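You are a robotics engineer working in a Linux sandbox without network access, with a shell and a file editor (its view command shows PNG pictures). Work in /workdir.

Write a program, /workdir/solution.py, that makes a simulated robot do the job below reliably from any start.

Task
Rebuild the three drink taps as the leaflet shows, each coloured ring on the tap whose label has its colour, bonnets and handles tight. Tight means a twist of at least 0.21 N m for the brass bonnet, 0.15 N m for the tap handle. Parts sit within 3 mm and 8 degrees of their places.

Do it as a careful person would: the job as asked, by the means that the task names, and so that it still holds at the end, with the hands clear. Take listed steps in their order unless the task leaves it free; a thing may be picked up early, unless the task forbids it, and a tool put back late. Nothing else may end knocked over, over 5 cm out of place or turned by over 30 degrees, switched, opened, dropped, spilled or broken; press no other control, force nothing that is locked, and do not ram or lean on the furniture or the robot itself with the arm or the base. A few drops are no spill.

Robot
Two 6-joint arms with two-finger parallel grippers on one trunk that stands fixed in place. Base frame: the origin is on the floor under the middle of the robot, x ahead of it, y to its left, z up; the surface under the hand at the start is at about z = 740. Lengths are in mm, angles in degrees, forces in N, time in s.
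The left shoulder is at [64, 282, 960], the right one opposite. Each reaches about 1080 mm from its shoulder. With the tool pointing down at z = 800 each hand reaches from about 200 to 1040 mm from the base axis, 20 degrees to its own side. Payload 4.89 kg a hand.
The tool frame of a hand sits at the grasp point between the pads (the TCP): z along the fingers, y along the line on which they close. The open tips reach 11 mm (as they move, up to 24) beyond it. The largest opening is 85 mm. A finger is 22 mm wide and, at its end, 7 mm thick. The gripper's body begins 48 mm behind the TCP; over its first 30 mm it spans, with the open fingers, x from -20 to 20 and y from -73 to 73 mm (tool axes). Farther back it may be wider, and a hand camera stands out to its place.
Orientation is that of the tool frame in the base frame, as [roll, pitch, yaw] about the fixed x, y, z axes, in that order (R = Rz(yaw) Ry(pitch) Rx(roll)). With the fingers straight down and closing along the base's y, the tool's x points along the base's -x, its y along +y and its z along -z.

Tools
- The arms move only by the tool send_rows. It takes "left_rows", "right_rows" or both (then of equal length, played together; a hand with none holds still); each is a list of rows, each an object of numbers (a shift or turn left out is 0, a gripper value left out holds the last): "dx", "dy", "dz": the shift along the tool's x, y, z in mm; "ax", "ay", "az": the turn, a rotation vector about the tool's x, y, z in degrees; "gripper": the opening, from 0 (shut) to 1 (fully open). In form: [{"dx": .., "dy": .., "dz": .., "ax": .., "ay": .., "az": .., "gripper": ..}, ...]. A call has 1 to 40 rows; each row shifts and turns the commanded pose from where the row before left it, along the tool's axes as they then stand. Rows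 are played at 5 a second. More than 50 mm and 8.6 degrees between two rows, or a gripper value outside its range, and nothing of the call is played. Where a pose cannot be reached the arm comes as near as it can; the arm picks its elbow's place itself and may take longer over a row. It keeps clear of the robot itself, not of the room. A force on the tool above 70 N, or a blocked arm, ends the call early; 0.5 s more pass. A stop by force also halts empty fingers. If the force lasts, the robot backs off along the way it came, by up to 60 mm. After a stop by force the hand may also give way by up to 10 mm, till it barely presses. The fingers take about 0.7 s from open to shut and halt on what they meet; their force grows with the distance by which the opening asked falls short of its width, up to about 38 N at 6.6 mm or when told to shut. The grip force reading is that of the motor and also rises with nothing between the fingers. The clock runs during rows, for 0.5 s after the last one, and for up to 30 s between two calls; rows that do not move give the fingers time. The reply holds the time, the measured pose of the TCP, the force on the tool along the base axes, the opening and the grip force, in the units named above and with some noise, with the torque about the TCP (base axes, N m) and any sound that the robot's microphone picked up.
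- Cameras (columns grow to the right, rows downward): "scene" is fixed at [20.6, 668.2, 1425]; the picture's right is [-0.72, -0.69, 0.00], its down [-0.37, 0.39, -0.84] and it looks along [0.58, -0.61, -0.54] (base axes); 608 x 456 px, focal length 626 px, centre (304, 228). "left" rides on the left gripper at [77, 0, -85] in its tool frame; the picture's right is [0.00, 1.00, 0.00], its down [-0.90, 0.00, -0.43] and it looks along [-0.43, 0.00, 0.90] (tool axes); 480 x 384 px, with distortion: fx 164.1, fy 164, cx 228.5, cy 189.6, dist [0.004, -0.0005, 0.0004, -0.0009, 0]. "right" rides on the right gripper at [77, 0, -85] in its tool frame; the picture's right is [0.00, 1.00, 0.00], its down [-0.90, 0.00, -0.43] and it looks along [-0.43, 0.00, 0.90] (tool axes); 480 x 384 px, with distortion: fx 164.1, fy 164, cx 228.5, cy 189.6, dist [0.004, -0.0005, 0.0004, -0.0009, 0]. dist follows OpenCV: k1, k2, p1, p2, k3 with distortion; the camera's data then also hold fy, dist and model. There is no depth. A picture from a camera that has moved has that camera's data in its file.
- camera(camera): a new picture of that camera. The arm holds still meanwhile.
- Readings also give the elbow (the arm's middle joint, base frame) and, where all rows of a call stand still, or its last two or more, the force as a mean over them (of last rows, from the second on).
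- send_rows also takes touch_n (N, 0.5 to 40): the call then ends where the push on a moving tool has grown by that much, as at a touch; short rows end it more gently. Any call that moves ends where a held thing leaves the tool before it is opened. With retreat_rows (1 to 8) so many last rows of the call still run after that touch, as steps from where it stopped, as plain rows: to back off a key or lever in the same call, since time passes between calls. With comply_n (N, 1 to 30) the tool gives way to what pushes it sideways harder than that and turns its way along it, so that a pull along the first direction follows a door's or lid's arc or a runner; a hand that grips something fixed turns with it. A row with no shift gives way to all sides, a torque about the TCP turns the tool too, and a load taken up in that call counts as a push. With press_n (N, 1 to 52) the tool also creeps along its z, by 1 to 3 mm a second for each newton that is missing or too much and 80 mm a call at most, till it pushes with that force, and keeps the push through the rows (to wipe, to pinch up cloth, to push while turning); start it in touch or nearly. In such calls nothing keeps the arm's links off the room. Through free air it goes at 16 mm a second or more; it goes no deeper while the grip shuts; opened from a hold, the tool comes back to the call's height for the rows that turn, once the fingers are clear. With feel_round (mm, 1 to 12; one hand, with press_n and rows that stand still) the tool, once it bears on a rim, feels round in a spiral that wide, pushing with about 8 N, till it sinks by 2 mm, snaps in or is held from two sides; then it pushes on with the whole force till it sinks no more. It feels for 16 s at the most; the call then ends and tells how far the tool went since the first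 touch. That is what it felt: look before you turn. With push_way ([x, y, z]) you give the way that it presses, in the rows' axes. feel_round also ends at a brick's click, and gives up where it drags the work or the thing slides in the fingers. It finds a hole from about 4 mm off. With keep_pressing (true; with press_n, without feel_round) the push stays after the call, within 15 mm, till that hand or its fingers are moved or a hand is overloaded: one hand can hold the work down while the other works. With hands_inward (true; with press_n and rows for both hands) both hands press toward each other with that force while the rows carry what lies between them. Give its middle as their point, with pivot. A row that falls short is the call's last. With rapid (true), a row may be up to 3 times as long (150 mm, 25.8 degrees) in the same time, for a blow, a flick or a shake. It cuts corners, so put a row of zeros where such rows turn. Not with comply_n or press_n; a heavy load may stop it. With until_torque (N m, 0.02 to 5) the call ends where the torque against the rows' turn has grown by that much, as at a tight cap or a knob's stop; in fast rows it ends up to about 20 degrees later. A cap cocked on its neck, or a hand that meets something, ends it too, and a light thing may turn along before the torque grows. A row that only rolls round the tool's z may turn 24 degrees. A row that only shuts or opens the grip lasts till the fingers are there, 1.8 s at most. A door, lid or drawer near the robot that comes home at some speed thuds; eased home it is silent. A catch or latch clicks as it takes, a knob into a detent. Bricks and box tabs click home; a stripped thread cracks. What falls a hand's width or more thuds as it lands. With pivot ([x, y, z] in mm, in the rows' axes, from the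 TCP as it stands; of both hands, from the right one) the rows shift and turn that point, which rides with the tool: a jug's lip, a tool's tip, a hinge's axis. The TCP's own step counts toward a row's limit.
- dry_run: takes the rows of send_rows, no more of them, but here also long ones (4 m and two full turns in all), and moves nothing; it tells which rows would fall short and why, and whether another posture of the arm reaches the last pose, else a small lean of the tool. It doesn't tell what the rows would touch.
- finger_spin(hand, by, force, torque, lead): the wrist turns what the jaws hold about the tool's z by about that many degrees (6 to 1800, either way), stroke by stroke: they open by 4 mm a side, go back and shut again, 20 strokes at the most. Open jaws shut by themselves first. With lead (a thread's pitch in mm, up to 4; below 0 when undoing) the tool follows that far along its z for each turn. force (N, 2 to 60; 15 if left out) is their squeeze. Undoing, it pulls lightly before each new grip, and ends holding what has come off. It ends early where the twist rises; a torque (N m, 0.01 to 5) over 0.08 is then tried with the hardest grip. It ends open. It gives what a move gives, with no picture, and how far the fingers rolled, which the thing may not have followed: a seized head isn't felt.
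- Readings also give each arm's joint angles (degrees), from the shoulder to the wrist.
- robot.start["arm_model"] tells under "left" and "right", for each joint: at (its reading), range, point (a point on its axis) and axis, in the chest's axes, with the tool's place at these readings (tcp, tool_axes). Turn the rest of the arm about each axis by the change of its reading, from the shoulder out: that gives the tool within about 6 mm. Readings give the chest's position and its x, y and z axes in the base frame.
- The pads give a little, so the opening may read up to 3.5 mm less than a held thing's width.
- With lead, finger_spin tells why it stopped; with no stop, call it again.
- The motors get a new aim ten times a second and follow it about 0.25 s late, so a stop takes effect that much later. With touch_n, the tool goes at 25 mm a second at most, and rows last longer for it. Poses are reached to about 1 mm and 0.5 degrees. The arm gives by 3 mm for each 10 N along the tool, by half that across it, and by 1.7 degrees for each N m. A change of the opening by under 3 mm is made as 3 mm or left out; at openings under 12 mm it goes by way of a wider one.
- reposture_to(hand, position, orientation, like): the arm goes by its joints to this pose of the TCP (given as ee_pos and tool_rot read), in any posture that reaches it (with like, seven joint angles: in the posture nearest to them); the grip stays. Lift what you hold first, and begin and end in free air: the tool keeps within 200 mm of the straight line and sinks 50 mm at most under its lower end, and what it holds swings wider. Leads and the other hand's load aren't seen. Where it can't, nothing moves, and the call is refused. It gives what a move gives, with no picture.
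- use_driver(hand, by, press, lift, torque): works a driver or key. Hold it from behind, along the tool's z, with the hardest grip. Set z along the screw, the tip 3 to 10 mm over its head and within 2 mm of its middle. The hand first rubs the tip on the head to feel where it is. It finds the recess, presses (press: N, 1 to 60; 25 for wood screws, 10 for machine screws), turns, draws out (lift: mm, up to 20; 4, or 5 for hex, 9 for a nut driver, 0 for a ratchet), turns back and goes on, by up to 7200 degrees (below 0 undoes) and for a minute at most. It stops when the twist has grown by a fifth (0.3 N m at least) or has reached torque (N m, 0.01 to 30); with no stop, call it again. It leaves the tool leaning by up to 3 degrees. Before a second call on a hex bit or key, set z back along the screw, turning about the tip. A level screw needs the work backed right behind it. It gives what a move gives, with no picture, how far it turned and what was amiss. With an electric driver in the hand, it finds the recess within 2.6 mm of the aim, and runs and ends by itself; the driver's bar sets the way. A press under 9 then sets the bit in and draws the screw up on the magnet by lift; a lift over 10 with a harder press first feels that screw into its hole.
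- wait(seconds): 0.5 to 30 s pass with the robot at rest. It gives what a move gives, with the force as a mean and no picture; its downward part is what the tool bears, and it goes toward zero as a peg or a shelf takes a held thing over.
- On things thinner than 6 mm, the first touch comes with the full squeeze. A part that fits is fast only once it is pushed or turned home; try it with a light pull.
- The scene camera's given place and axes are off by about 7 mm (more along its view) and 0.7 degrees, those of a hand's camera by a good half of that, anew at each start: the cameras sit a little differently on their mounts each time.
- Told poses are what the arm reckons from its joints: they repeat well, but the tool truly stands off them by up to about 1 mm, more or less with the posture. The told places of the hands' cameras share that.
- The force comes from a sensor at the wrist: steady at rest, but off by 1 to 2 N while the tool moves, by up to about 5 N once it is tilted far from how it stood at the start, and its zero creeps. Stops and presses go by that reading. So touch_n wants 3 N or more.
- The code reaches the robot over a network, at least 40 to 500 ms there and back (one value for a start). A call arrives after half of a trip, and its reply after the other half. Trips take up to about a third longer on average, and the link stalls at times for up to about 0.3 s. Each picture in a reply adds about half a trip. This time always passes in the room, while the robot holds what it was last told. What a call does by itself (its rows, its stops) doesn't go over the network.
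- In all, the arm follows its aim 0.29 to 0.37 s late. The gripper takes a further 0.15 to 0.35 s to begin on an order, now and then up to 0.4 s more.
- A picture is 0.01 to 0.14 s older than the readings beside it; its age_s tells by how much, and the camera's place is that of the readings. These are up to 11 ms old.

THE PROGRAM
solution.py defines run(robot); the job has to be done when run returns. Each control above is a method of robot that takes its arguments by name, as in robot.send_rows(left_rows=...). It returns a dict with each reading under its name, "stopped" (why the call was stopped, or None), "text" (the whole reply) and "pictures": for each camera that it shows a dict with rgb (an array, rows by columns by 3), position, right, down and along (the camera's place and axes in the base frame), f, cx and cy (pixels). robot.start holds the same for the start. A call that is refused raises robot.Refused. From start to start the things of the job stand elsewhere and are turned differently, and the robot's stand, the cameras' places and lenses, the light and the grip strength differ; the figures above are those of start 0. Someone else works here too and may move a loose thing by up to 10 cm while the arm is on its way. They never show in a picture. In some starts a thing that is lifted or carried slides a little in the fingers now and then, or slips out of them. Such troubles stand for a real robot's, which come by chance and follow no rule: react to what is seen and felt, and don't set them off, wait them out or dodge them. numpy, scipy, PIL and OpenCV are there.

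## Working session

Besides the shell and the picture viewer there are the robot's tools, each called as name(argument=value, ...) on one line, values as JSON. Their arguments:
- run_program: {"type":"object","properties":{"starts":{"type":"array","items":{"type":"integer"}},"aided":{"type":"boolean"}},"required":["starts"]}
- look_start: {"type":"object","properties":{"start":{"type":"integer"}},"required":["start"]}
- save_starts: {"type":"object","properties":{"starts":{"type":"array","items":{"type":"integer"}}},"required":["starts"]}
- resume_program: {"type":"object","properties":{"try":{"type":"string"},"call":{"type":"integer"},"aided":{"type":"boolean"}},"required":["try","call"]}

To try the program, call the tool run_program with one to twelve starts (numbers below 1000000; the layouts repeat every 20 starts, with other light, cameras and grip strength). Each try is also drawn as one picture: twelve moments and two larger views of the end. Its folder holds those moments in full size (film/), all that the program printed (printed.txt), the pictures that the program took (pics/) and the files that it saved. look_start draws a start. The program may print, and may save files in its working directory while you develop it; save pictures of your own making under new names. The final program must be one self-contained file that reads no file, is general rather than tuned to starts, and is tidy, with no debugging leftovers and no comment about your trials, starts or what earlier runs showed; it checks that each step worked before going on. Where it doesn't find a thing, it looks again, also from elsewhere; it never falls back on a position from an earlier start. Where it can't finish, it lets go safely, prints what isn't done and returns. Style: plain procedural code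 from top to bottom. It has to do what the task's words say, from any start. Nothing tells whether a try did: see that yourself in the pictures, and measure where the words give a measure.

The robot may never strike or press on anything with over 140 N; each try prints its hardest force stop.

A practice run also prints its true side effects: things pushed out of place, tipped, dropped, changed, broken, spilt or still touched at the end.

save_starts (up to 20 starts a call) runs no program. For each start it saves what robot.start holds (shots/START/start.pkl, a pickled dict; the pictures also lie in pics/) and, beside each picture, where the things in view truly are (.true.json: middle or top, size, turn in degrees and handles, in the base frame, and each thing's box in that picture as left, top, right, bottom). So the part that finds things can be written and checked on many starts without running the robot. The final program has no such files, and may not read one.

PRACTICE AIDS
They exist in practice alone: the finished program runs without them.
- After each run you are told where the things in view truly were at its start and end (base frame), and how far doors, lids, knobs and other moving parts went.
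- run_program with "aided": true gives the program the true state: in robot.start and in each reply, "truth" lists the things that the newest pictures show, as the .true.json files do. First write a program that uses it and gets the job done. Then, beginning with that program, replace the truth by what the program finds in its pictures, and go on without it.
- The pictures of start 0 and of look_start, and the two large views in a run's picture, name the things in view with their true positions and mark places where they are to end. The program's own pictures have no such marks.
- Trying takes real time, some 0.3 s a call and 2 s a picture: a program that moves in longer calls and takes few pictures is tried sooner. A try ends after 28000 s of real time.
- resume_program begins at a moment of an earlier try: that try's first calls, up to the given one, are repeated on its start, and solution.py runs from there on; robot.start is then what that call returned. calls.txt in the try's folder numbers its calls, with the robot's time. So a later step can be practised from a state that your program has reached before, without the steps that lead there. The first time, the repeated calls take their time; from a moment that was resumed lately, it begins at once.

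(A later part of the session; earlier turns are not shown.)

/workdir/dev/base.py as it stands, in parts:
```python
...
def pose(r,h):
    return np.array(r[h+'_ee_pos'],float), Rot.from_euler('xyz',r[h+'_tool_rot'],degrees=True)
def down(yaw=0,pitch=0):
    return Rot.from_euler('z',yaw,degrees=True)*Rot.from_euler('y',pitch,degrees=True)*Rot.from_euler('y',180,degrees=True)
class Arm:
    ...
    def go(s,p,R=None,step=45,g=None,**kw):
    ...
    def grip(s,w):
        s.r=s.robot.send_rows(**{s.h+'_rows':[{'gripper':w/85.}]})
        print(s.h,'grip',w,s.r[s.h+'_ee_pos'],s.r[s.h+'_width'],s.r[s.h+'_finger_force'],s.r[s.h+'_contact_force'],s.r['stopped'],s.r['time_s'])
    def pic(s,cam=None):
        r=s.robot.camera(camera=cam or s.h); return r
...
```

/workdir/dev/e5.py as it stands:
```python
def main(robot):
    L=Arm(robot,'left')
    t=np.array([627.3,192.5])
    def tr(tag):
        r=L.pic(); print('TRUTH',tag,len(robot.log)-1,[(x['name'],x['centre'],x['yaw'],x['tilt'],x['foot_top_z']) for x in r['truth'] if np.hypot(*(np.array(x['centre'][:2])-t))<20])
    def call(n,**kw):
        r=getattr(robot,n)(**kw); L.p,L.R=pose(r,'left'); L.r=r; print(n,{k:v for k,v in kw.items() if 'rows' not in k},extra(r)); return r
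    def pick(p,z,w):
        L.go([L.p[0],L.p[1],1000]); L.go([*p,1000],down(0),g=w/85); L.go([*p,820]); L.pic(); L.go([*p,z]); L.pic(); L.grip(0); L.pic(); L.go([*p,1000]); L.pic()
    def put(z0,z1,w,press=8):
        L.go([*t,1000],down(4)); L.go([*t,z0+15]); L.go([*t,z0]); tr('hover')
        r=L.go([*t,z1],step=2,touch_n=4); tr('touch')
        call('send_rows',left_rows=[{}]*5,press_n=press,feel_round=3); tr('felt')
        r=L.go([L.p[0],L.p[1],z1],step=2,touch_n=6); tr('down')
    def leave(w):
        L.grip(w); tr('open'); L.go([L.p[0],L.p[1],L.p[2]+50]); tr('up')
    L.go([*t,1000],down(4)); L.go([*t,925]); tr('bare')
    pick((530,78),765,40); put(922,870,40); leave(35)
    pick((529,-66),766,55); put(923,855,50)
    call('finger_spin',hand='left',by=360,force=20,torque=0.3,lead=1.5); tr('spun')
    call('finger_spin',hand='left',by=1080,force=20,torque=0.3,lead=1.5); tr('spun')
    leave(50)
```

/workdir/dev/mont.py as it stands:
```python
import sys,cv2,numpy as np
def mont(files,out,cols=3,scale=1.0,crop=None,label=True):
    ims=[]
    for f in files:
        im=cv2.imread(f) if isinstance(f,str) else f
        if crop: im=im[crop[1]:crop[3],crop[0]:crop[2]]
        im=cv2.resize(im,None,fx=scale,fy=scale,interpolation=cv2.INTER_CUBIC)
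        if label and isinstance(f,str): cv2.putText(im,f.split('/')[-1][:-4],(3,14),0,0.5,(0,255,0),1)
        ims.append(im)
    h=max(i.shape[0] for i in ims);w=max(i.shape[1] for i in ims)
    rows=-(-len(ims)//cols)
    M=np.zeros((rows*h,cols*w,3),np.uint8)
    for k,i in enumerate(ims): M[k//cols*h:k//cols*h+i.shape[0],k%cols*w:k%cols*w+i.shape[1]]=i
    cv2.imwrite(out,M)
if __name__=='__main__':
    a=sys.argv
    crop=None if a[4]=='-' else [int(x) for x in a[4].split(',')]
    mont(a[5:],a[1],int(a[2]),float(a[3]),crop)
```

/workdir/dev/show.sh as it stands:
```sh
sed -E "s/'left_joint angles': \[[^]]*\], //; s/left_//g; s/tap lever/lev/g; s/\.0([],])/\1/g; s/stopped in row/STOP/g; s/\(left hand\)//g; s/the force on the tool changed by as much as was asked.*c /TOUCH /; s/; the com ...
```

View /workdir/v/m.png

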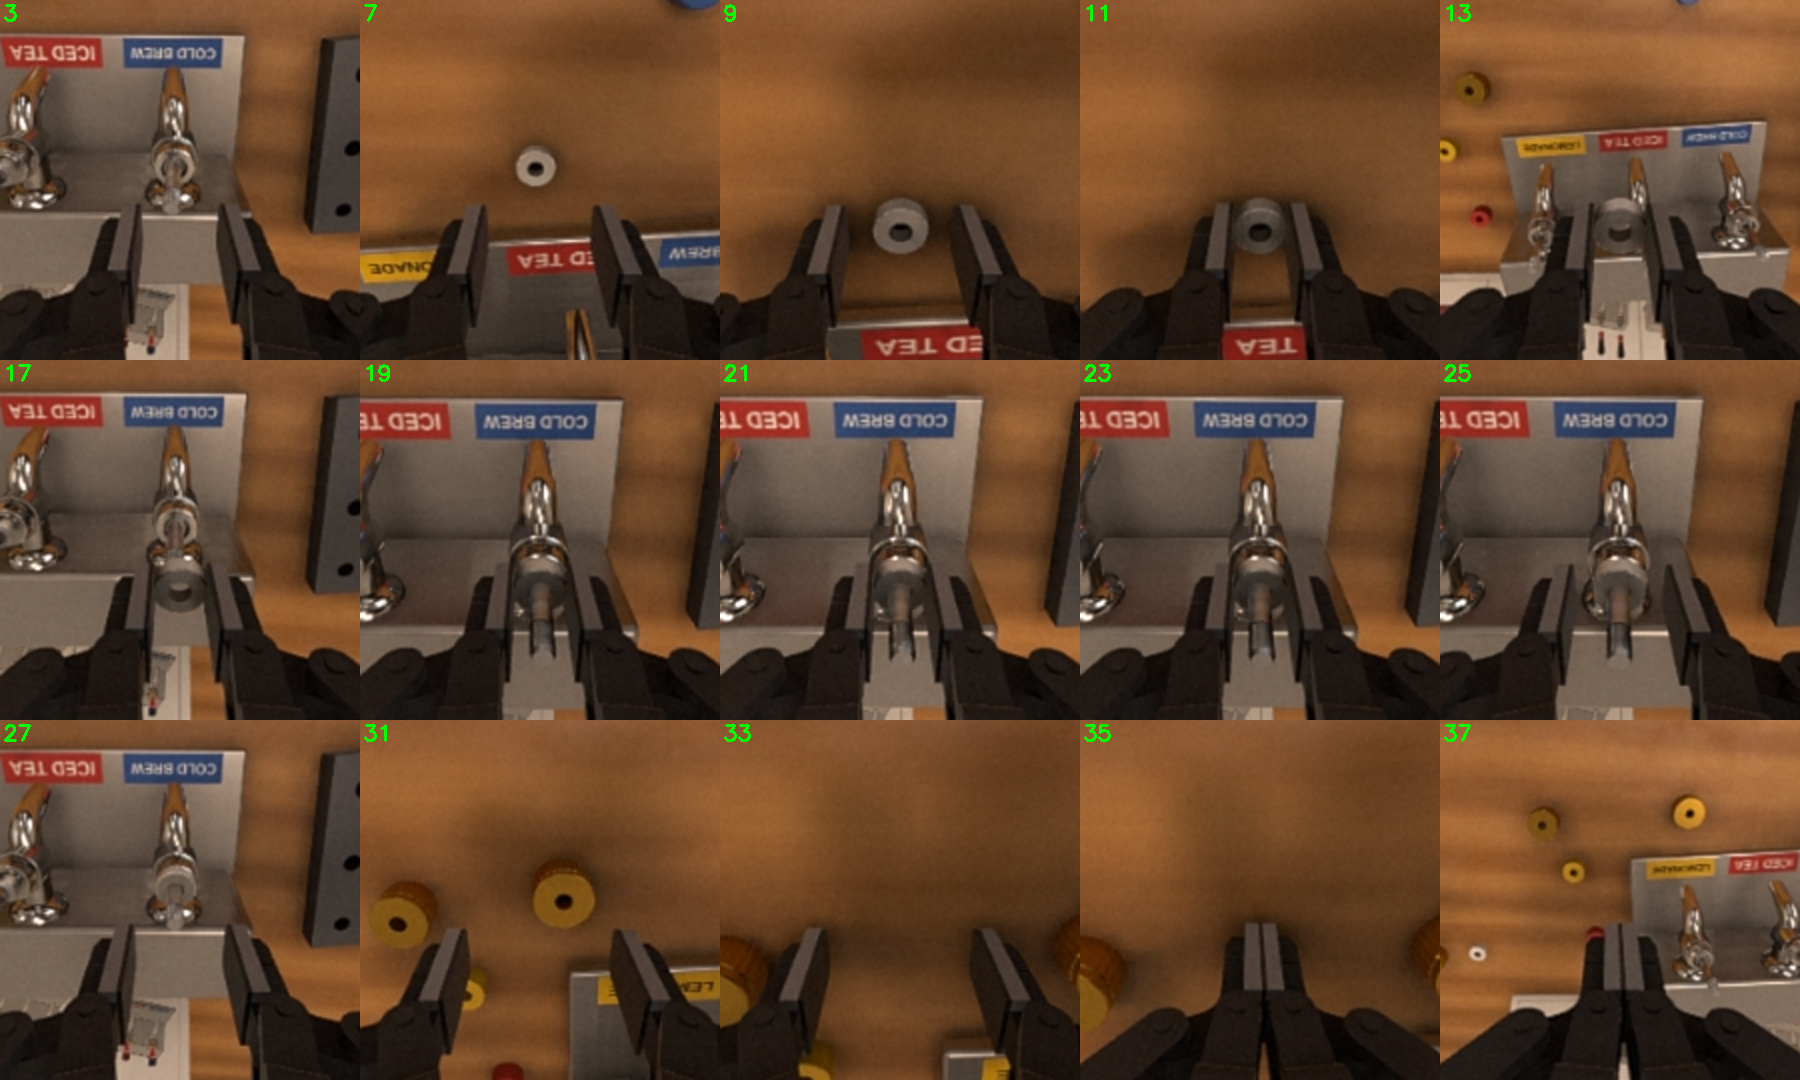

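```bash
cd /workdir; tail -2 runs/006_start0/calls.txt; python3 - <<'EOF'
s=open('dev/e5.py').read()
i=s.index("    L.go([*t,1000],down(4)); L.go([*t,925]); tr('bare')")
s=s[:i]+"""    def put2(z0,z1):
        L.go([*t,1020],down(4)); L.go([*t,z0+15]); L.go([*t,z0]); tr('hover')
        r=L.go([*t,z1],step=2,touch_n=4); tr('touch')
    pick((530,11),766,55); put2(923,855)
    r=L.go([*t,855],step=1,touch_n=8); tr('touch')
    for k in range(4):
        call('finger_spin',hand='left',by=360,force=20,torque=0.3,lead=1.5); tr('spun')
    leave(50)
    pick((441,145),766,45); put2(923,870); leave(40)
    L.go([L.p[0],L.p[1],1000]); L.go([575,389,1000],down(99),g=50/85); L.go([575,389,900]); L.pic(); L.go([575,389,848]); L.pic(); L.grip(0); L.pic(); L.go([575,389,900],step=10); L.pic(); L.go([575,389,1020])
    put2(982,940)
    for k in range(4):
        call('finger_spin',hand='left',by=360,force=20,torque=0.22,lead=1.25); tr('spun')
    leave(50)
"""
open('dev/e6.py','w').write(s)
EOF
cat dev/base.py dev/e6.py > solution.py
```

```text
151 191.2 s send_rows
152 191.2 s camera
```

resume_program(try="runs/006_start0", call=152, aided=true)

```text
start 0: the program ran to its end; ended at 479 s after 80 calls; force stops 0; side effects: none; picture: runs/007_start0/film.png
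truly, at the start (base frame, mm): tap head middle [653.0, 103.0, 796.0], turned -86.0 degrees; tap lever middle [584.0, 330.0, 777.0], turned -81.0 degrees; nylon bush middle [580.0, -323.0, 744.0], turned -110.0 degrees; blue ring middle [441.0, 145.0, 747.0], turned 56.0 degrees; tap lever middle [643.0, 340.0, 777.0], turned -81.0 degrees; nylon bush middle [714.0, -236.0, 744.0], turned 24.0 degrees; red ring middle [688.0, -85.0, 747.0], turned -43.0 degrees; tap lever middle [703.0, 349.0, 777.0], turned -81.0 degrees; nylon bush middle [530.0, 78.0, 744.0], turned -54.0 degrees; yellow ring middle [598.0, -109.0, 747.0], turned 36.0 degrees; brass bonnet middle [529.0, -66.0, 750.0], turned -173.0 degrees; tap handle middle [575.0, 389.0, 810.0], turned 99.0 degrees; brass bonnet middle [720.0, -292.0, 750.0], turned 48.0 degrees; tap handle middle [634.0, 399.0, 810.0], turned 99.0 degrees; brass bonnet middle [542.0, -137.0, 750.0], turned -3.0 degrees; tap handle middle [693.0, 409.0, 810.0], turned 99.0 degrees
truly, at the end (base frame, mm): tap head middle [653.0, 103.0, 796.0], turned -86.0 degrees; nylon bush middle [580.0, -323.0, 744.0], turned -110.0 degrees; blue ring middle [627.0, 191.0, 878.0], turned 48.0 degrees; tap lever middle [633.0, 102.0, 869.0], turned -176.0 degrees; nylon bush middle [714.0, -236.0, 744.0], turned 24.0 degrees; red ring middle [688.0, -85.0, 747.0], turned -43.0 degrees; tap lever middle [638.0, 13.0, 861.0], turned -86.0 degrees; yellow ring middle [598.0, -109.0, 747.0], turned 36.0 degrees; brass bonnet middle [627.0, 191.0, 860.0], turned 29.0 degrees; tap handle middle [627.0, 190.0, 931.0], turned 4.0 degrees; brass bonnet middle [720.0, -292.0, 750.0], turned 48.0 degrees; tap handle middle [634.0, 399.0, 810.0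], turned 99.0 degrees; brass bonnet middle [542.0, -137.0, 750.0], turned -3.0 degrees; tap handle middle [693.0, 409.0, 810.0], turned 99.0 degrees; drying rack middle [639.0, 369.0, 758.0], turned -81.0 degrees; tap leaflet middle [880.0, 11.0, 873.0], turned -89.0 degrees
handle', [628.0, 191.0, 931.0], 4.0, 0, [885.0, 977.0])]
finger_spin {'hand': 'left', 'by': 360, 'force': 20, 'torque': 0.22, 'lead': 1.25} {'stopped': None, 'time_s': 446.7, 'left_ee_pos': [626.2, 192.1, 969.1], 'left_tool_rot': [179.1, 0.9, -176.5], 'left_contact_force': [0.0, -0.3, 0.0], 'left_mean force': [-0.01, -0.46, -0.09], 'left_moment': [0.03, -0.01, 0.0], 'left_width': 41.5, 'left_finger_force': 0.2, 'left_joint angles': [9.7, 18.2, 0.0, 94.8, 113.7, 91.1, 13.1], 'fingers rolled': 360.0, 'strokes': 4}
TRUTH spun 74 [('tap lever', [628.0, 191.0, 861.0], -88.0, 0, [829.0, 892.0]), ('blue ring', [627.0, 192.0, 878.0], 49.0, 0, [871.0, 885.0]), ('nylon bush', [628.0, 191.0, 856.0], -74.0, 1, [852.0, 861.0]), ('brass bonnet', [627.0, 191.0, 860.0], 29.0, 0, [850.0, 871.0]), ('tap handle', [628.0, 191.0, 931.0], 4.0, 0, [885.0, 977.0])]
finger_spin {'hand': 'left', 'by': 360, 'force': 20, 'torque': 0.22, 'lead': 1.25} {'stopped': None, 'time_s': 476.5, 'left_ee_pos': [625.3, 190.9, 970.1], 'left_tool_rot': [179.3, 0.4, -176.8], 'left_contact_force': [0.3, -0.3, -0.4], 'left_mean force': [0.06, -0.28, -0.26], 'left_moment': [0.05, 0.04, 0.0], 'left_width': 41.5, 'left_finger_force': 0.1, 'left_joint angles': [9.7, 18.3, 0.0, 94.5, 113.0, 90.7, 12.9], 'fingers rolled': 360.0, 'strokes': 4}
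TRUTH spun 76 [('tap lever', [627.0, 191.0, 861.0], -85.0, 2, [829.0, 893.0]), ('blue ring', [627.0, 191.0, 878.0], 48.0, 0, [871.0, 885.0]), ('nylon bush', [627.0, 191.0, 856.0], -72.0, 1, [852.0, 860.0]), ('brass bonnet', [627.0, 191.0, 860.0], 29.0, 0, [850.0, 871.0]), ('tap handle', [627.0, 190.0, 931.0], 4.0, 0, [885.0, 977.0])]
left grip 50 [625.3, 190.9, 970.1] 50.4 0.0 [0.1, -0.2, -0.4] None 477.9
TRUTH open 78 [('tap lever', [627.0, 191.0, 861.0], -85.0, 2, [829.0, 893.0]), ('blue ring', [627.0, 191.0, 878.0], 48.0, 0, [871.0, 885.0]), ('nylon bush', [627.0, 191.0, 856.0], -72.0, 1, [852.0, 860.0]), ('brass bonnet', [627.0, 191.0, 860.0], 29.0, 0, [850.0, 871.0]), ('tap handle', [627.0, 190.0, 931.0], 4.0, 0, [885.0, 977.0])]
left go [ 625.3  190.9 1020.1] -> [625.1, 191.1, 1020.0] [179.3, 0.4, -176.8] [0.2, 0.0, -0.5] 50.4  479.0
TRUTH up 80 [('tap lever', [627.0, 191.0, 861.0], -85.0, 2, [829.0, 893.0]), ('blue ring', [627.0, 191.0, 878.0], 48.0, 0, [871.0, 885.0]), ('nylon bush', [627.0, 191.0, 856.0], -72.0, 1, [852.0, 860.0]), ('brass bonnet', [627.0, 191.0, 860.0], 29.0, 0, [850.0, 871.0]), ('tap handle', [627.0, 190.0, 931.0], 4.0, 0, [885.0, 977.0])]
```

```bash
cd /workdir; sh dev/show.sh runs/007_start0/printed.txt 520 | grep -v "^left go.*1000\.*\]" | sed -E 's/\(lev, [^)]*\), //; s/\(nylon[^)]*\), //' | head -64; python3 - <<'EOF'
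import pickle,numpy as np,sys,cv2
sys.path.insert(0,'dev')
from mont import mont
log=pickle.load(open('runs/007_start0/log.pkl','rb'))
ims=[]
for i,(n,kw,r) in enumerate(log):
    if n=='camera' and i in (6,8,10,14,16,20,26,30,34,36,38,44,46,48,50,54,56,58,60,62,66,68,70,78,80):
        im=r['pictures']['left']['rgb'][120:300,145:325,::-1]
        im=cv2.resize(im,None,fx=2,fy=2,interpolation=cv2.INTER_CUBIC); cv2.putText(im,str(i),(3,20),0,.7,(0,255,0),2); ims.append(im)
print([i for i,l in enumerate(log) if l[0]=='camera'])
mont(ims[:20],'v/m.png',5)
EOF
```

```text
left go [ 629.2  194.3 1000. ] -> [628.9, 193.8, 999.4] [179.9, -0.1, -176.1] [0, -0.2, -0.5] 49.9  192.2
left go [530  11 820] -> [530.3, 10.6, 820.4] [-179.7, 0, -179.9] [0.1, 0, 0.2] 54.8  195.3
left go [530  11 766] -> [530.4, 10.5, 766.7] [-179.7, 0, -179.8] [-0.2, 0.2, 0.2] 54.8  196.5
left grip 0 [530.4, 10.5, 767] 30.4 37.5 [-0.1, 0.1, 0.4] None 198.7
left go [ 627.3  192.5 1020. ] -> [626.7, 192.7, 1019] [-180, -0.2, -175.8] [-0.5, -0.4, -0.6] 30.4  202.5
left go [627.3 192.5 938. ] -> [627.1, 192.6, 937.9] [-180, -0.2, -175.8] [-0.2, -0.2, -0.3] 30.4  203.6
left go [627.3 192.5 923. ] -> [627.3, 192.5, 922.2] [179.9, -0.2, -175.8] [-0.2, 0, -0.6] 30.4  204.5
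TRUTH hover 14 [(brass bonnet, [627, 192, 906], -167, 1, [895, 917])]
left go [627.3 192.5 855. ] -> [627.6, 192.5, 902.5] [-180, -0.2, -175.8] [0, -0.1, 0.9] 30.4 STOP 13 : the force on the tool changed by as much as was asked; the  207.7
TRUTH touch 16 [(brass bonnet, [627, 192, 886], -167, 1, [876, 897])]
left go [627.3 192.5 855. ] -> [627.7, 192.4, 902.5] [-180, -0.2, -175.8] [-0.1, -0.4, 1.6] 30.4 STOP 6 : TOUCH 211.2
TRUTH touch 19 [(brass bonnet, [628, 192, 886], -167, 1, [876, 897])]
finger_spin {hand: left, by: 360, force: 20, torque: 0.3, lead: 1.5} {stopped: the grip shut on nothing, time_s: 233.2, ee_pos: [627.6, 192, 899.5], tool_rot: [-179.9, 0.1, -155.9], contact_force: [-0.3, -0.2, 0.3], mean force: [-0.14, -0.22, 0.12], moment: [0.04, -0.01, 0.01], width: 7.9, finger_force: 38, fingers rolled: 160, strokes: 2}
TRUTH spun 21 [(brass bonnet, [627, 191, 860], 35, 0, [850, 871])]
finger_spin {hand: left, by: 360, force: 20, torque: 0.3, lead: 1.5} {stopped: it turns too hard, or the strokes slip, at about 0.10 N m, time_s: 260.9, ee_pos: [628.4, 191.8, 899.5], tool_rot: [-179.9, 0.3, 154.9], contact_force: [-0.2, -0.2, -0.1], mean force: [-0.16, -0.15, -0.15], moment: [0.02, -0.02, 0.01], width: 13.9, finger_force: 0.1, fingers rolled: 189, strokes: 4}
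TRUTH spun 23 [(brass bonnet, [627, 191, 860], 35, 0, [850, 871])]
finger_spin {hand: left, by: 360, force: 20, torque: 0.3, lead: 1.5} {stopped: it turns too hard, or the strokes slip, at about 0.10 N m, time_s: 288.1, ee_pos: [628.9, 192.3, 899.8], tool_rot: [-179.5, 0.2, 152.2], contact_force: [-0.4, 0.1, 0], mean force: [-0.14, -0.02, -0.02], moment: [-0.01, -0.04, 0], width: 13.9, finger_force: 0, fingers rolled: 148, strokes: 4}
TRUTH spun 25 [(brass bonnet, [627, 191, 860], 35, 0, [850, 871])]
finger_spin {hand: left, by: 360, force: 20, torque: 0.3, lead: 1.5} {stopped: it turns too hard, or the strokes slip, at about 0.10 N m, time_s: 315.3, ee_pos: [628.6, 192.5, 899.9], tool_rot: [-179.3, 0, 152.9], contact_force: [-0.2, -0.1, 0], mean force: [-0.05, -0.08, -0.2], moment: [0, -0.02, -0.01], width: 13.9, finger_force: 0, fingers rolled: 139, strokes: 4}
TRUTH spun 27 [(brass bonnet, [627, 191, 860], 35, 0, [850, 871])]
left grip 50 [628.6, 192.5, 900] 49.9 0.0 [0, 0, -0.5] None 317.2
TRUTH open 29 [(brass bonnet, [627, 191, 860], 35, 0, [850, 871])]
left go [628.6 192.5 949.9] -> [628.3, 192.6, 949.8] [-179.3, 0, 152.9] [0, -0.1, -0.6] 49.9  318.4
TRUTH up 31 [(brass bonnet, [627, 191, 860], 35, 0, [850, 871])]
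left go [ 628.6  192.5 1000. ] -> [628.2, 192.6, 999.7] [-179.3, 0, 152.9] [0.1, -0.4, -0.8] 49.9  319.6
left go [441 145 820] -> [441.1, 145.6, 819.4] [179.9, -0.1, 179.8] [0, 0, 0.6] 44.9  323.1
left go [441 145 766] -> [441.1, 144.3, 766.3] [179.9, -0.1, 179.8] [-0.1, -0.2, -0.3] 44.9  324.3
left grip 0 [441.2, 144.8, 765.8] 24.0 37.8 [0.1, -0.4, -0.1] None 326.3
left go [ 627.3  192.5 1020. ] -> [627.6, 192.5, 1020.5] [-179.9, -0.1, -176.3] [-0.2, -0.3, -0.1] 24.0  330.1
left go [627.3 192.5 938. ] -> [627.6, 192.2, 938] [-179.9, 0, -176.3] [0.2, -0.4, 0.1] 24.0  331.2
left go [627.3 192.5 923. ] -> [627.7, 192.1, 923.5] [-179.9, 0, -176.3] [0.1, -0.3, 0.3] 24.0  332.1
TRUTH hover 45 [(blue ring, [628, 191, 904], 60, 0, [897, 911]), (brass bonnet, [627, 191, 860], 35, 0, [850, 871])]
left go [627.3 192.5 870. ] -> [627.8, 192.2, 896.2] [-179.9, -0.1, -176.3] [-0.1, -0.6, 0.8] 24.0 STOP 16 : the force on the tool changed by as much as was asked; the  335.9
TRUTH touch 47 [(blue ring, [628, 191, 878], 60, 0, [871, 885]), (brass bonnet, [627, 191, 860], 35, 0, [850, 871])]
left grip 40 [627.8, 192.2, 896.2] 39.6 0.1 [0.2, -0.3, 0.4] None 337.2
TRUTH open 49 [(blue ring, [627, 191, 878], 60, 0, [871, 885]), (brass bonnet, [627, 191, 860], 35, 0, [850, 871])]
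left go [627.3 192.5 946.2] -> [627.5, 192.1, 945.9] [-179.9, 0, -176.3] [0, -0.4, -0.5] 39.6  338.4
TRUTH up 51 [(blue ring, [627, 191, 878], 60, 0, [871, 885]), (brass bonnet, [627, 191, 860], 35, 0, [850, 871])]
left go [ 627.3  192.5 1000. ] -> [627.1, 192.2, 999.7] [-179.9, 0, -176.3] [0.2, -0.5, -0.8] 39.6  339.6
left go [575 389 900] -> [574.5, 389.2, 899.8] [-179.9, 0, -81] [-0.2, -0.2, 0.4] 49.6  344.0
left go [575 389 848] -> [574.6, 389, 847.3] [-179.9, 0, -81] [-0.2, -0.4, 0.6] 49.6  345.2
left grip 0 [574.7, 389.1, 847.5] 28.3 37.9 [-0.1, -0.3, 1.1] None 346.8
left go [575 389 900] -> [574.7, 388.9, 899.5] [-179.8, 0, -81] [-0.4, -0.2, -1] 28.3  348.7
left go [ 575  389 1020] -> [574.5, 388.4, 1020.1] [-179.9, 0, -81] [0, -0.4, -0.9] 28.3  350.1
left go [ 627.3  192.5 1020. ] -> [627.6, 192.1, 1019.4] [-179.8, 0.2, -176] [-0.2, 0.2, -0.9] 28.3  353.2
left go [627.3 192.5 997. ] -> [627.2, 192.9, 997.3] [-179.8, 0.2, -175.9] [-0.1, -0.5, -0.3] 28.3  354.1
left go [627.3 192.5 982. ] -> [627.1, 193, 981.9] [-179.8, 0.2, -175.9] [0, -0.4, -0.3] 28.3  355.0
TRUTH hover 66 [(blue ring, [627, 191, 878], 60, 0, [871, 885]), (brass bonnet, [627, 191, 860], 35, 0, [850, 871]), (tap handle, [628, 192, 944], 4, 0, [898, 990])]
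left go [627.3 192.5 940. ] -> [627.4, 192.9, 968.2] [-179.8, 0.2, -175.9] [0.2, -0.5, 1.1] 28.3 STOP 9 : TOUCH 357.5
TRUTH touch 68 [(blue ring, [627, 192, 878], 60, 0, [871, 885]), (brass bonnet, [627, 191, 860], 35, 0, [850, 871]), (tap handle, [628, 192, 931], 4, 0, [885, 977])]
finger_spin {hand: left, by: 360, force: 20, torque: 0.22, lead: 1.25} {stopped: None, time_s: 386.8, ee_pos: [626.8, 192.2, 968.5], tool_rot: [179.5, 0.3, -176], contact_force: [-0.2, -0.1, -0.2], mean force: [-0.05, -0.1, -0.14], moment: [0.01, -0.02, 0.01], width: 41.5, finger_force: 0.1, fingers rolled: 360, strokes: 4}
TRUTH spun 70 [(blue ring, [627, 192, 878], 55, 0, [871, 885]), (brass bonnet, [627, 191, 860], 32, 0, [850, 871]), (tap handle, [628, 192, 931], 4, 0, [885, 977])]
finger_spin {hand: left, by: 360, force: 20, torque: 0.22, lead: 1.25} {stopped: None, time_s: 416.9, ee_pos: [627.1, 192, 968.6], tool_rot: [179.8, 0.3, -176.1], contact_force: [0.1, -0.5, 0], mean force: [-0.01, -0.53, 0.05], moment: [0.06, 0.01, 0], width: 41.5, finger_force: 0.2, fingers rolled: 360, strokes: 4}
TRUTH spun 72 [(blue ring, [627, 191, 878], 52, 0, [871, 885]), (brass bonnet, [627, 191, 860], 31, 0, [850, 871]), (tap handle, [628, 191, 931], 4, 0, [885, 977])]
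finger_spin {hand: left, by: 360, force: 20, torque: 0.22, lead: 1.25} {stopped: None, time_s: 446.7, ee_pos: [626.2, 192.1, 969.1], tool_rot: [179.1, 0.9, -176.5], contact_force: [0, -0.3, 0], mean force: [-0.01, -0.46, -0.09], moment: [0.03, -0.01, 0], width: 41.5, finger_force: 0.2, fingers rolled: 360, strokes: 4}
TRUTH spun 74 [(blue ring, [627, 192, 878], 49, 0, [871, 885]), (brass bonnet, [627, 191, 860], 29, 0, [850, 871]), (tap handle, [628, 191, 931], 4, 0, [885, 977])]
finger_spin {hand: left, by: 360, force: 20, torque: 0.22, lead: 1.25} {stopped: None, time_s: 476.5, ee_pos: [625.3, 190.9, 970.1], tool_rot: [179.3, 0.4, -176.8], contact_force: [0.3, -0.3, -0.4], mean force: [0.06, -0.28, -0.26], moment: [0.05, 0.04, 0], width: 41.5, finger_force: 0.1, fingers rolled: 360, strokes: 4}
TRUTH spun 76 [(blue ring, [627, 191, 878], 48, 0, [871, 885]), (brass bonnet, [627, 191, 860], 29, 0, [850, 871]), (tap handle, [627, 190, 931], 4, 0, [885, 977])]
left grip 50 [625.3, 190.9, 970.1] 50.4 0.0 [0.1, -0.2, -0.4] None 477.9
TRUTH open 78 [(blue ring, [627, 191, 878], 48, 0, [871, 885]), (brass bonnet, [627, 191, 860], 29, 0, [850, 871]), (tap handle, [627, 190, 931], 4, 0, [885, 977])]
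left go [ 625.3  190.9 1020.1] -> [625.1, 191.1, 1020] [179.3, 0.4, -176.8] [0.2, 0, -0.5] 50.4  479.0
TRUTH up 80 [(blue ring, [627, 191, 878], 48, 0, [871, 885]), (brass bonnet, [627, 191, 860], 29, 0, [850, 871]), (tap handle, [627, 190, 931], 4, 0, [885, 977])]
[4, 6, 8, 10, 14, 16, 19, 21, 23, 25, 27, 29, 31, 35, 37, 39, 41, 45, 47, 49, 51, 55, 57, 59, 61, 66, 68, 70, 72, 74, 76, 78, 80]
```

View /workdir/v/m.png

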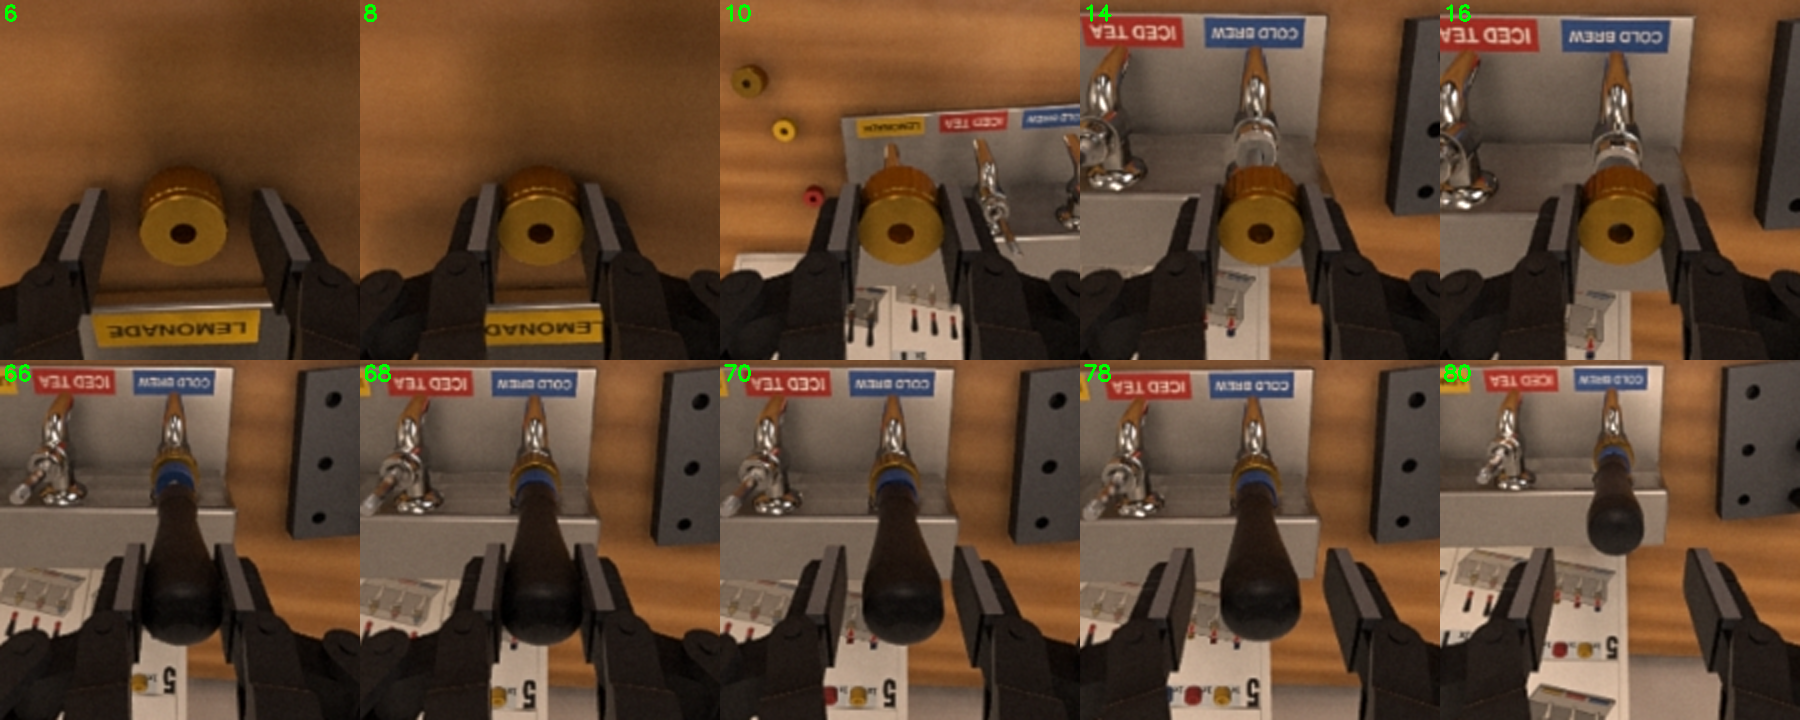

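```bash
cd /workdir; python3 - <<'EOF'
s=open('dev/e5.py').read()
i=s.index("    L.go([*t,1000],down(4)); L.go([*t,925]); tr('bare')")
s=s[:i].replace("<20])","<20 and ('bonnet' in x['name'] or 'handle' in x['name'] or 'lever' in x['name'])])")+"""
    call('send_rows',left_rows=[{}]*5,press_n=6,feel_round=3); tr('felt')
    r=L.go([*t,855],down(4),step=2,touch_n=5); tr('touch')
    call('finger_spin',hand='left',by=360,force=20,torque=0.3,lead=1.5); tr('spun')
    for k in range(6):
        r=call('send_rows',left_rows=[{'az':-20}]*7); 
        r=call('send_rows',left_rows=[{'gripper':0}])
        r=call('send_rows',left_rows=[{'az':20}]*7+[{'az':20}]*7,press_n=4,until_torque=0.3); tr('man')
        st=r['stopped']
        r=call('send_rows',left_rows=[{'gripper':40/85}])
        if st: break
        r=call('send_rows',left_rows=[{'az':-20}]*7); 
"""
open('dev/e7.py','w').write(s)
EOF
cat dev/base.py dev/e7.py > solution.py
```

```text
(no output)
```

resume_program(try="runs/007_start0", call=168, aided=true)

```text
start 0: the program ran to its end; ended at 274 s after 23 calls; force stops 0; side effects: none; picture: runs/008_start0/film.png
truly, at the start (base frame, mm): tap head middle [653.0, 103.0, 796.0], turned -86.0 degrees; tap lever middle [584.0, 330.0, 777.0], turned -81.0 degrees; nylon bush middle [580.0, -323.0, 744.0], turned -110.0 degrees; blue ring middle [441.0, 145.0, 747.0], turned 56.0 degrees; tap lever middle [643.0, 340.0, 777.0], turned -81.0 degrees; nylon bush middle [714.0, -236.0, 744.0], turned 24.0 degrees; red ring middle [688.0, -85.0, 747.0], turned -43.0 degrees; tap lever middle [703.0, 349.0, 777.0], turned -81.0 degrees; nylon bush middle [530.0, 78.0, 744.0], turned -54.0 degrees; yellow ring middle [598.0, -109.0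, 747.0], turned 36.0 degrees; brass bonnet middle [529.0, -66.0, 750.0], turned -173.0 degrees; tap handle middle [575.0, 389.0, 810.0], turned 99.0 degrees; brass bonnet middle [720.0, -292.0, 750.0], turned 48.0 degrees; tap handle middle [634.0, 399.0, 810.0], turned 99.0 degrees; brass bonnet middle [542.0, -137.0, 750.0], turned -3.0 degrees; tap handle middle [693.0, 409.0, 810.0], turned 99.0 degrees
truly, at the end (base frame, mm): tap head middle [653.0, 102.0, 796.0], turned -86.0 degrees; tap lever middle [627.0, 191.0, 861.0], turned -86.0 degrees; nylon bush middle [580.0, -323.0, 744.0], turned -110.0 degrees; blue ring middle [441.0, 145.0, 747.0], turned 56.0 degrees; tap lever middle [633.0, 102.0, 869.0], turned -176.0 degrees; nylon bush middle [714.0, -236.0, 744.0], turned 24.0 degrees; red ring middle [688.0, -85.0, 747.0], turned -43.0 degrees; tap lever middle [639.0, 10.0, 861.0], turned -86.0 degrees; yellow ring middle [598.0, -109.0, 747.0], turned 36.0 degrees; brass bonnet middle [627.0, 191.0, 854.0], turned -151.0 degrees; tap handle middle [575.0, 389.0, 810.0], turned 99.0 degrees; brass bonnet middle [720.0, -292.0, 750.0], turned 48.0 degrees; tap handle middle [634.0, 399.0, 810.0], turned 99.0 degrees; brass bonnet middle [542.0, -137.0, 750.0], turned -3.0 degrees; tap handle middle [693.0, 409.0, 810.0], turned 99.0 degrees; drying rack middle [639.0, 369.0, 758.0], turned -81.0 degrees
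': [-0.62, 0.29, 1.17], 'left_moment': [0.0, 0.0, 0.0], 'left_width': 39.6, 'left_finger_force': 0.1, 'left_joint angles': [9.0, 25.2, 0.0, 101.4, 126.9, 89.4, -126.9], "left joints allow a turn about the tool's z of": [40.0, -300.0]}
send_rows {} {'stopped': None, 'time_s': 266.5, 'left_ee_pos': [627.4, 191.2, 869.7], 'left_tool_rot': [-179.5, 0.4, -175.9], 'left_contact_force': [-0.3, -0.2, 0.0], 'left_moment': [0.01, -0.02, -0.01], 'left_width': 39.6, 'left_finger_force': 0.0, 'left_joint angles': [9.2, 25.1, 0.0, 101.6, 127.1, 89.6, 13.2], "left joints allow a turn about the tool's z of": [180.0, -160.0]}
send_rows {} {'stopped': None, 'time_s': 268.6, 'left_ee_pos': [627.6, 191.3, 869.3], 'left_tool_rot': [179.8, -0.6, -35.9], 'left_contact_force': [0.1, 0.0, -0.1], 'left_moment': [-0.01, 0.03, 0.0], 'left_width': 39.6, 'left_finger_force': 0.0, 'left_joint angles': [9.1, 25.1, 0.0, 101.6, 127.2, 89.6, 153.3], "left joints allow a turn about the tool's z of": [320.0, -20.0]}
send_rows {} {'stopped': None, 'time_s': 270.1, 'left_ee_pos': [627.5, 191.4, 869.6], 'left_tool_rot': [179.9, -0.6, -35.9], 'left_contact_force': [0.2, 0.4, 0.2], 'left_mean force': [0.12, 0.19, 0.06], 'left_moment': [0.02, 0.01, 0.02], 'left_width': 30.8, 'left_finger_force': 37.8, 'left_joint angles': [9.1, 25.1, 0.0, 101.6, 127.2, 89.6, 153.2], "left joints allow a turn about the tool's z of": [320.0, -20.0]}
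send_rows {'press_n': 4, 'until_torque': 0.3} {'stopped': 'stopped in row 11 (left hand): the torque grew by the amount asked; the commanded pose is now the measured one', 'time_s': 272.8, 'left_ee_pos': [627.6, 191.5, 868.1], 'left_tool_rot': [-179.8, 0.5, 141.6], 'left_contact_force': [0.0, 0.2, 0.4], 'left_moment': [0.01, 0.02, -0.02], 'left_width': 30.8, 'left_finger_force': 37.7, 'left_joint angles': [9.1, 25.3, 0.0, 101.5, 127.1, 89.6, -29.3], "left joints allow a turn about the tool's z of": [140.0, -200.0]}
TRUTH man 22 [('tap lever', [627.0, 191.0, 861.0], -86.0, 2, [829.0, 893.0]), ('brass bonnet', [627.0, 191.0, 854.0], -151.0, 0, [844.0, 865.0])]
send_rows {} {'stopped': None, 'time_s': 274.2, 'left_ee_pos': [627.6, 191.5, 868.1], 'left_tool_rot': [-179.8, 0.5, 142.1], 'left_contact_force': [-0.1, -0.7, 0.5], 'left_mean force': [-0.16, -0.39, 0.2], 'left_moment': [0.1, -0.01, -0.01], 'left_width': 39.6, 'left_finger_force': 0.0, 'left_joint angles': [9.1, 25.3, 0.0, 101.5, 127.2, 89.6, -28.8], "left joints allow a turn about the tool's z of": [140.0, -200.0]}
```

```bash
cd /workdir; sh dev/show.sh runs/008_start0/printed.txt 520 | sed -E 's/finger_force/ff/; s/contact_force/F/; s/time_s/t/'
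```

```text
send_rows {press_n: 6, feel_round: 3} {stopped: STOP 5 : it sank and bears again, or is held from two sides, t: 213.7, ee_pos: [627, 191.8, 876.4], tool_rot: [-179.9, -0.2, -175.8], F: [-0.2, 0.1, 0.7], mean force: [-0.6, 0.28, 2.98], moment: [-0.01, 0.05, -0.01], width: 30.4, ff: 37.8, "turn": [180, -160], the left tool went since the first touch: [-0.8, -0.5, -25.9]}
TRUTH felt 2 [(lev, [626, 191, 861], -86, 1, [829, 892]), (brass bonnet, [627, 191, 860], -166, 0, [850, 871])]
left go [627.3 192.5 855. ] -> [627, 191.8, 876.4] [-179.9, -0.2, -175.8] [-0.1, 0, 1.2] 30.4 STOP 3 : TOUCH 215.1
TRUTH touch 4 [(lev, [626, 191, 861], -86, 1, [829, 892]), (brass bonnet, [627, 191, 860], -166, 0, [850, 871])]
finger_spin {hand: left, by: 360, force: 20, torque: 0.3, lead: 1.5} {stopped: None, t: 245.2, ee_pos: [627.7, 191.8, 875.2], tool_rot: [-179.4, 0.3, -175.8], F: [-0.4, 0.1, 0.2], mean force: [-0.22, -0.13, -0.12], moment: [-0.03, -0.05, 0.01], width: 45.6, ff: 0.1, fingers rolled: 360, strokes: 4}
TRUTH spun 6 [(lev, [626, 191, 861], -86, 1, [829, 893]), (brass bonnet, [627, 191, 858], -166, 0, [848, 869])]
send_rows {} {stopped: None, t: 247.4, ee_pos: [627.8, 191.7, 874.9], tool_rot: [179.8, -0.5, -35.8], F: [-0.3, -0.1, -0.1], moment: [0, -0.04, 0.01], width: 45.6, ff: 0, "turn": [320, -20]}
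send_rows {} {stopped: None, t: 248.8, ee_pos: [627.7, 191.4, 875.2], tool_rot: [179.8, -0.6, -35.9], F: [-1.1, -1.4, 0.3], mean force: [-0.72, -0.67, 0.2], moment: [-0.05, -0.01, 0.01], width: 30.4, ff: 37.5, "turn": [320, -20]}
send_rows {press_n: 4, until_torque: 0.3} {stopped: None, t: 252.3, ee_pos: [627.7, 192.4, 873.5], tool_rot: [179.9, 0.3, 43.8], F: [-2.6, 1.8, 4], moment: [0.16, 0.19, 0.02], width: 30.4, ff: 38.1, "turn": [40, -300]}
TRUTH man 10 [(lev, [626, 191, 861], -86, 1, [829, 892]), (brass bonnet, [627, 191, 857], -87, 0, [846, 867])]
send_rows {} {stopped: None, t: 254.1, ee_pos: [627.7, 192.4, 873.5], tool_rot: [179.9, 0.3, 43.6], F: [0, -0.1, 0.2], mean force: [0.09, -0.03, 0.49], moment: [0, 0.01, 0], width: 39.6, ff: 0.1, "turn": [40, -300]}
send_rows {} {stopped: None, t: 256.2, ee_pos: [627.9, 192, 872.4], tool_rot: [-179.4, 0.4, -175.8], F: [0.2, -0.3, 0.1], moment: [0.02, 0.04, -0.02], width: 39.6, ff: 0, "turn": [180, -160]}
send_rows {} {stopped: None, t: 258.3, ee_pos: [627.8, 191.7, 872.3], tool_rot: [179.9, -0.6, -35.6], F: [-0.2, -0.2, 0.2], moment: [0.03, -0.03, -0.02], width: 39.6, ff: 0, "turn": [320, -20]}
send_rows {} {stopped: None, t: 259.6, ee_pos: [627.7, 191.5, 872.5], tool_rot: [179.9, -0.6, -36.1], F: [-0.2, -0.8, 0.3], mean force: [-0.16, -0.52, 0.18], moment: [0.01, 0.03, -0.01], width: 30.4, ff: 37.7, "turn": [320, -20]}
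send_rows {press_n: 4, until_torque: 0.3} {stopped: None, t: 263.1, ee_pos: [627.7, 192.4, 870.8], tool_rot: [179.9, 0.3, 44.1], F: [-1.6, 1.2, 3], moment: [0.1, 0.23, 0.03], width: 30.4, ff: 38, "turn": [40, -300]}
TRUTH man 16 [(lev, [626, 191, 861], -86, 1, [829, 893]), (brass bonnet, [627, 191, 855], -6, 0, [845, 866])]
send_rows {} {stopped: None, t: 264.4, ee_pos: [628.3, 191.7, 869.8], tool_rot: [179.3, 0.3, 44.1], F: [-0.1, -0.1, 0.3], mean force: [-0.62, 0.29, 1.17], moment: [0, 0, 0], width: 39.6, ff: 0.1, "turn": [40, -300]}
send_rows {} {stopped: None, t: 266.5, ee_pos: [627.4, 191.2, 869.7], tool_rot: [-179.5, 0.4, -175.9], F: [-0.3, -0.2, 0], moment: [0.01, -0.02, -0.01], width: 39.6, ff: 0, "turn": [180, -160]}
send_rows {} {stopped: None, t: 268.6, ee_pos: [627.6, 191.3, 869.3], tool_rot: [179.8, -0.6, -35.9], F: [0.1, 0, -0.1], moment: [-0.01, 0.03, 0], width: 39.6, ff: 0, "turn": [320, -20]}
send_rows {} {stopped: None, t: 270.1, ee_pos: [627.5, 191.4, 869.6], tool_rot: [179.9, -0.6, -35.9], F: [0.2, 0.4, 0.2], mean force: [0.12, 0.19, 0.06], moment: [0.02, 0.01, 0.02], width: 30.8, ff: 37.8, "turn": [320, -20]}
send_rows {press_n: 4, until_torque: 0.3} {stopped: STOP 11 : the torque grew by the amount asked, t: 272.8, ee_pos: [627.6, 191.5, 868.1], tool_rot: [-179.8, 0.5, 141.6], F: [0, 0.2, 0.4], moment: [0.01, 0.02, -0.02], width: 30.8, ff: 37.7, "turn": [140, -200]}
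TRUTH man 22 [(lev, [627, 191, 861], -86, 2, [829, 893]), (brass bonnet, [627, 191, 854], -151, 0, [844, 865])]
send_rows {} {stopped: None, t: 274.2, ee_pos: [627.6, 191.5, 868.1], tool_rot: [-179.8, 0.5, 142.1], F: [-0.1, -0.7, 0.5], mean force: [-0.16, -0.39, 0.2], moment: [0.1, -0.01, -0.01], width: 39.6, ff: 0, "turn": [140, -200]}
```

```bash
cd /workdir; tail -4 runs/008_start0/calls.txt; python3 - <<'EOF'
s=open('dev/e5.py').read()
i=s.index("    L.go([*t,1000],down(4)); L.go([*t,925]); tr('bare')")
s=s[:i].replace("<20])","<20 and ('bonnet' in x['name'] or 'handle' in x['name'] or 'lever' in x['name']) or 'head' in x['name']])")+"""
    def curve(lim,n=25):
        for k in range(n):
            r=robot.send_rows(left_rows=[{'az':1.5},{},{}]); print(k,r['left_tool_rot'],r['left_moment'],r['left_mean force'],r['left_width'],r['stopped'],[k for k in r if 'sound' in k or 'hear' in k])
            if k%5==4: tr('c')
            if abs(r['left_moment'][2])>lim: break
        L.p,L.R=pose(r,'left'); tr('c')
    def put2(z0,z1):
        L.go([*t,1020],down(4)); L.go([*t,z0+15]); L.go([*t,z0]); tr('hover')
        r=L.go([*t,z1],step=2,touch_n=4); tr('touch')
    curve(0.42)
    leave(50)
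    pick((441,145),766,45); put2(923,870); leave(40)
    L.go([L.p[0],L.p[1],1000]); L.go([575,389,1000],down(99),g=50/85); L.go([575,389,900]); L.go([575,389,848]); L.grip(0); L.go([575,389,900],step=10); L.go([575,389,1020])
    put2(982,940)
    for k in range(6):
        r=call('send_rows',left_rows=[{'az':20}]*(7 if k==0 else 14),press_n=4,until_torque=0.1); tr('man')
        if r['stopped']: break
        r=robot.send_rows(left_rows=[{'gripper':40/85}])
        r=robot.send_rows(left_rows=[{'az':-20}]*14); 
        r=robot.send_rows(left_rows=[{'gripper':0}])
    curve(0.35)
    leave(50)
"""
open('dev/e8.py','w').write(s)
EOF
cat dev/base.py dev/e8.py > solution.py
```

```text
188 270.1 s send_rows
189 272.8 s send_rows
190 272.9 s camera
191 274.2 s send_rows
```

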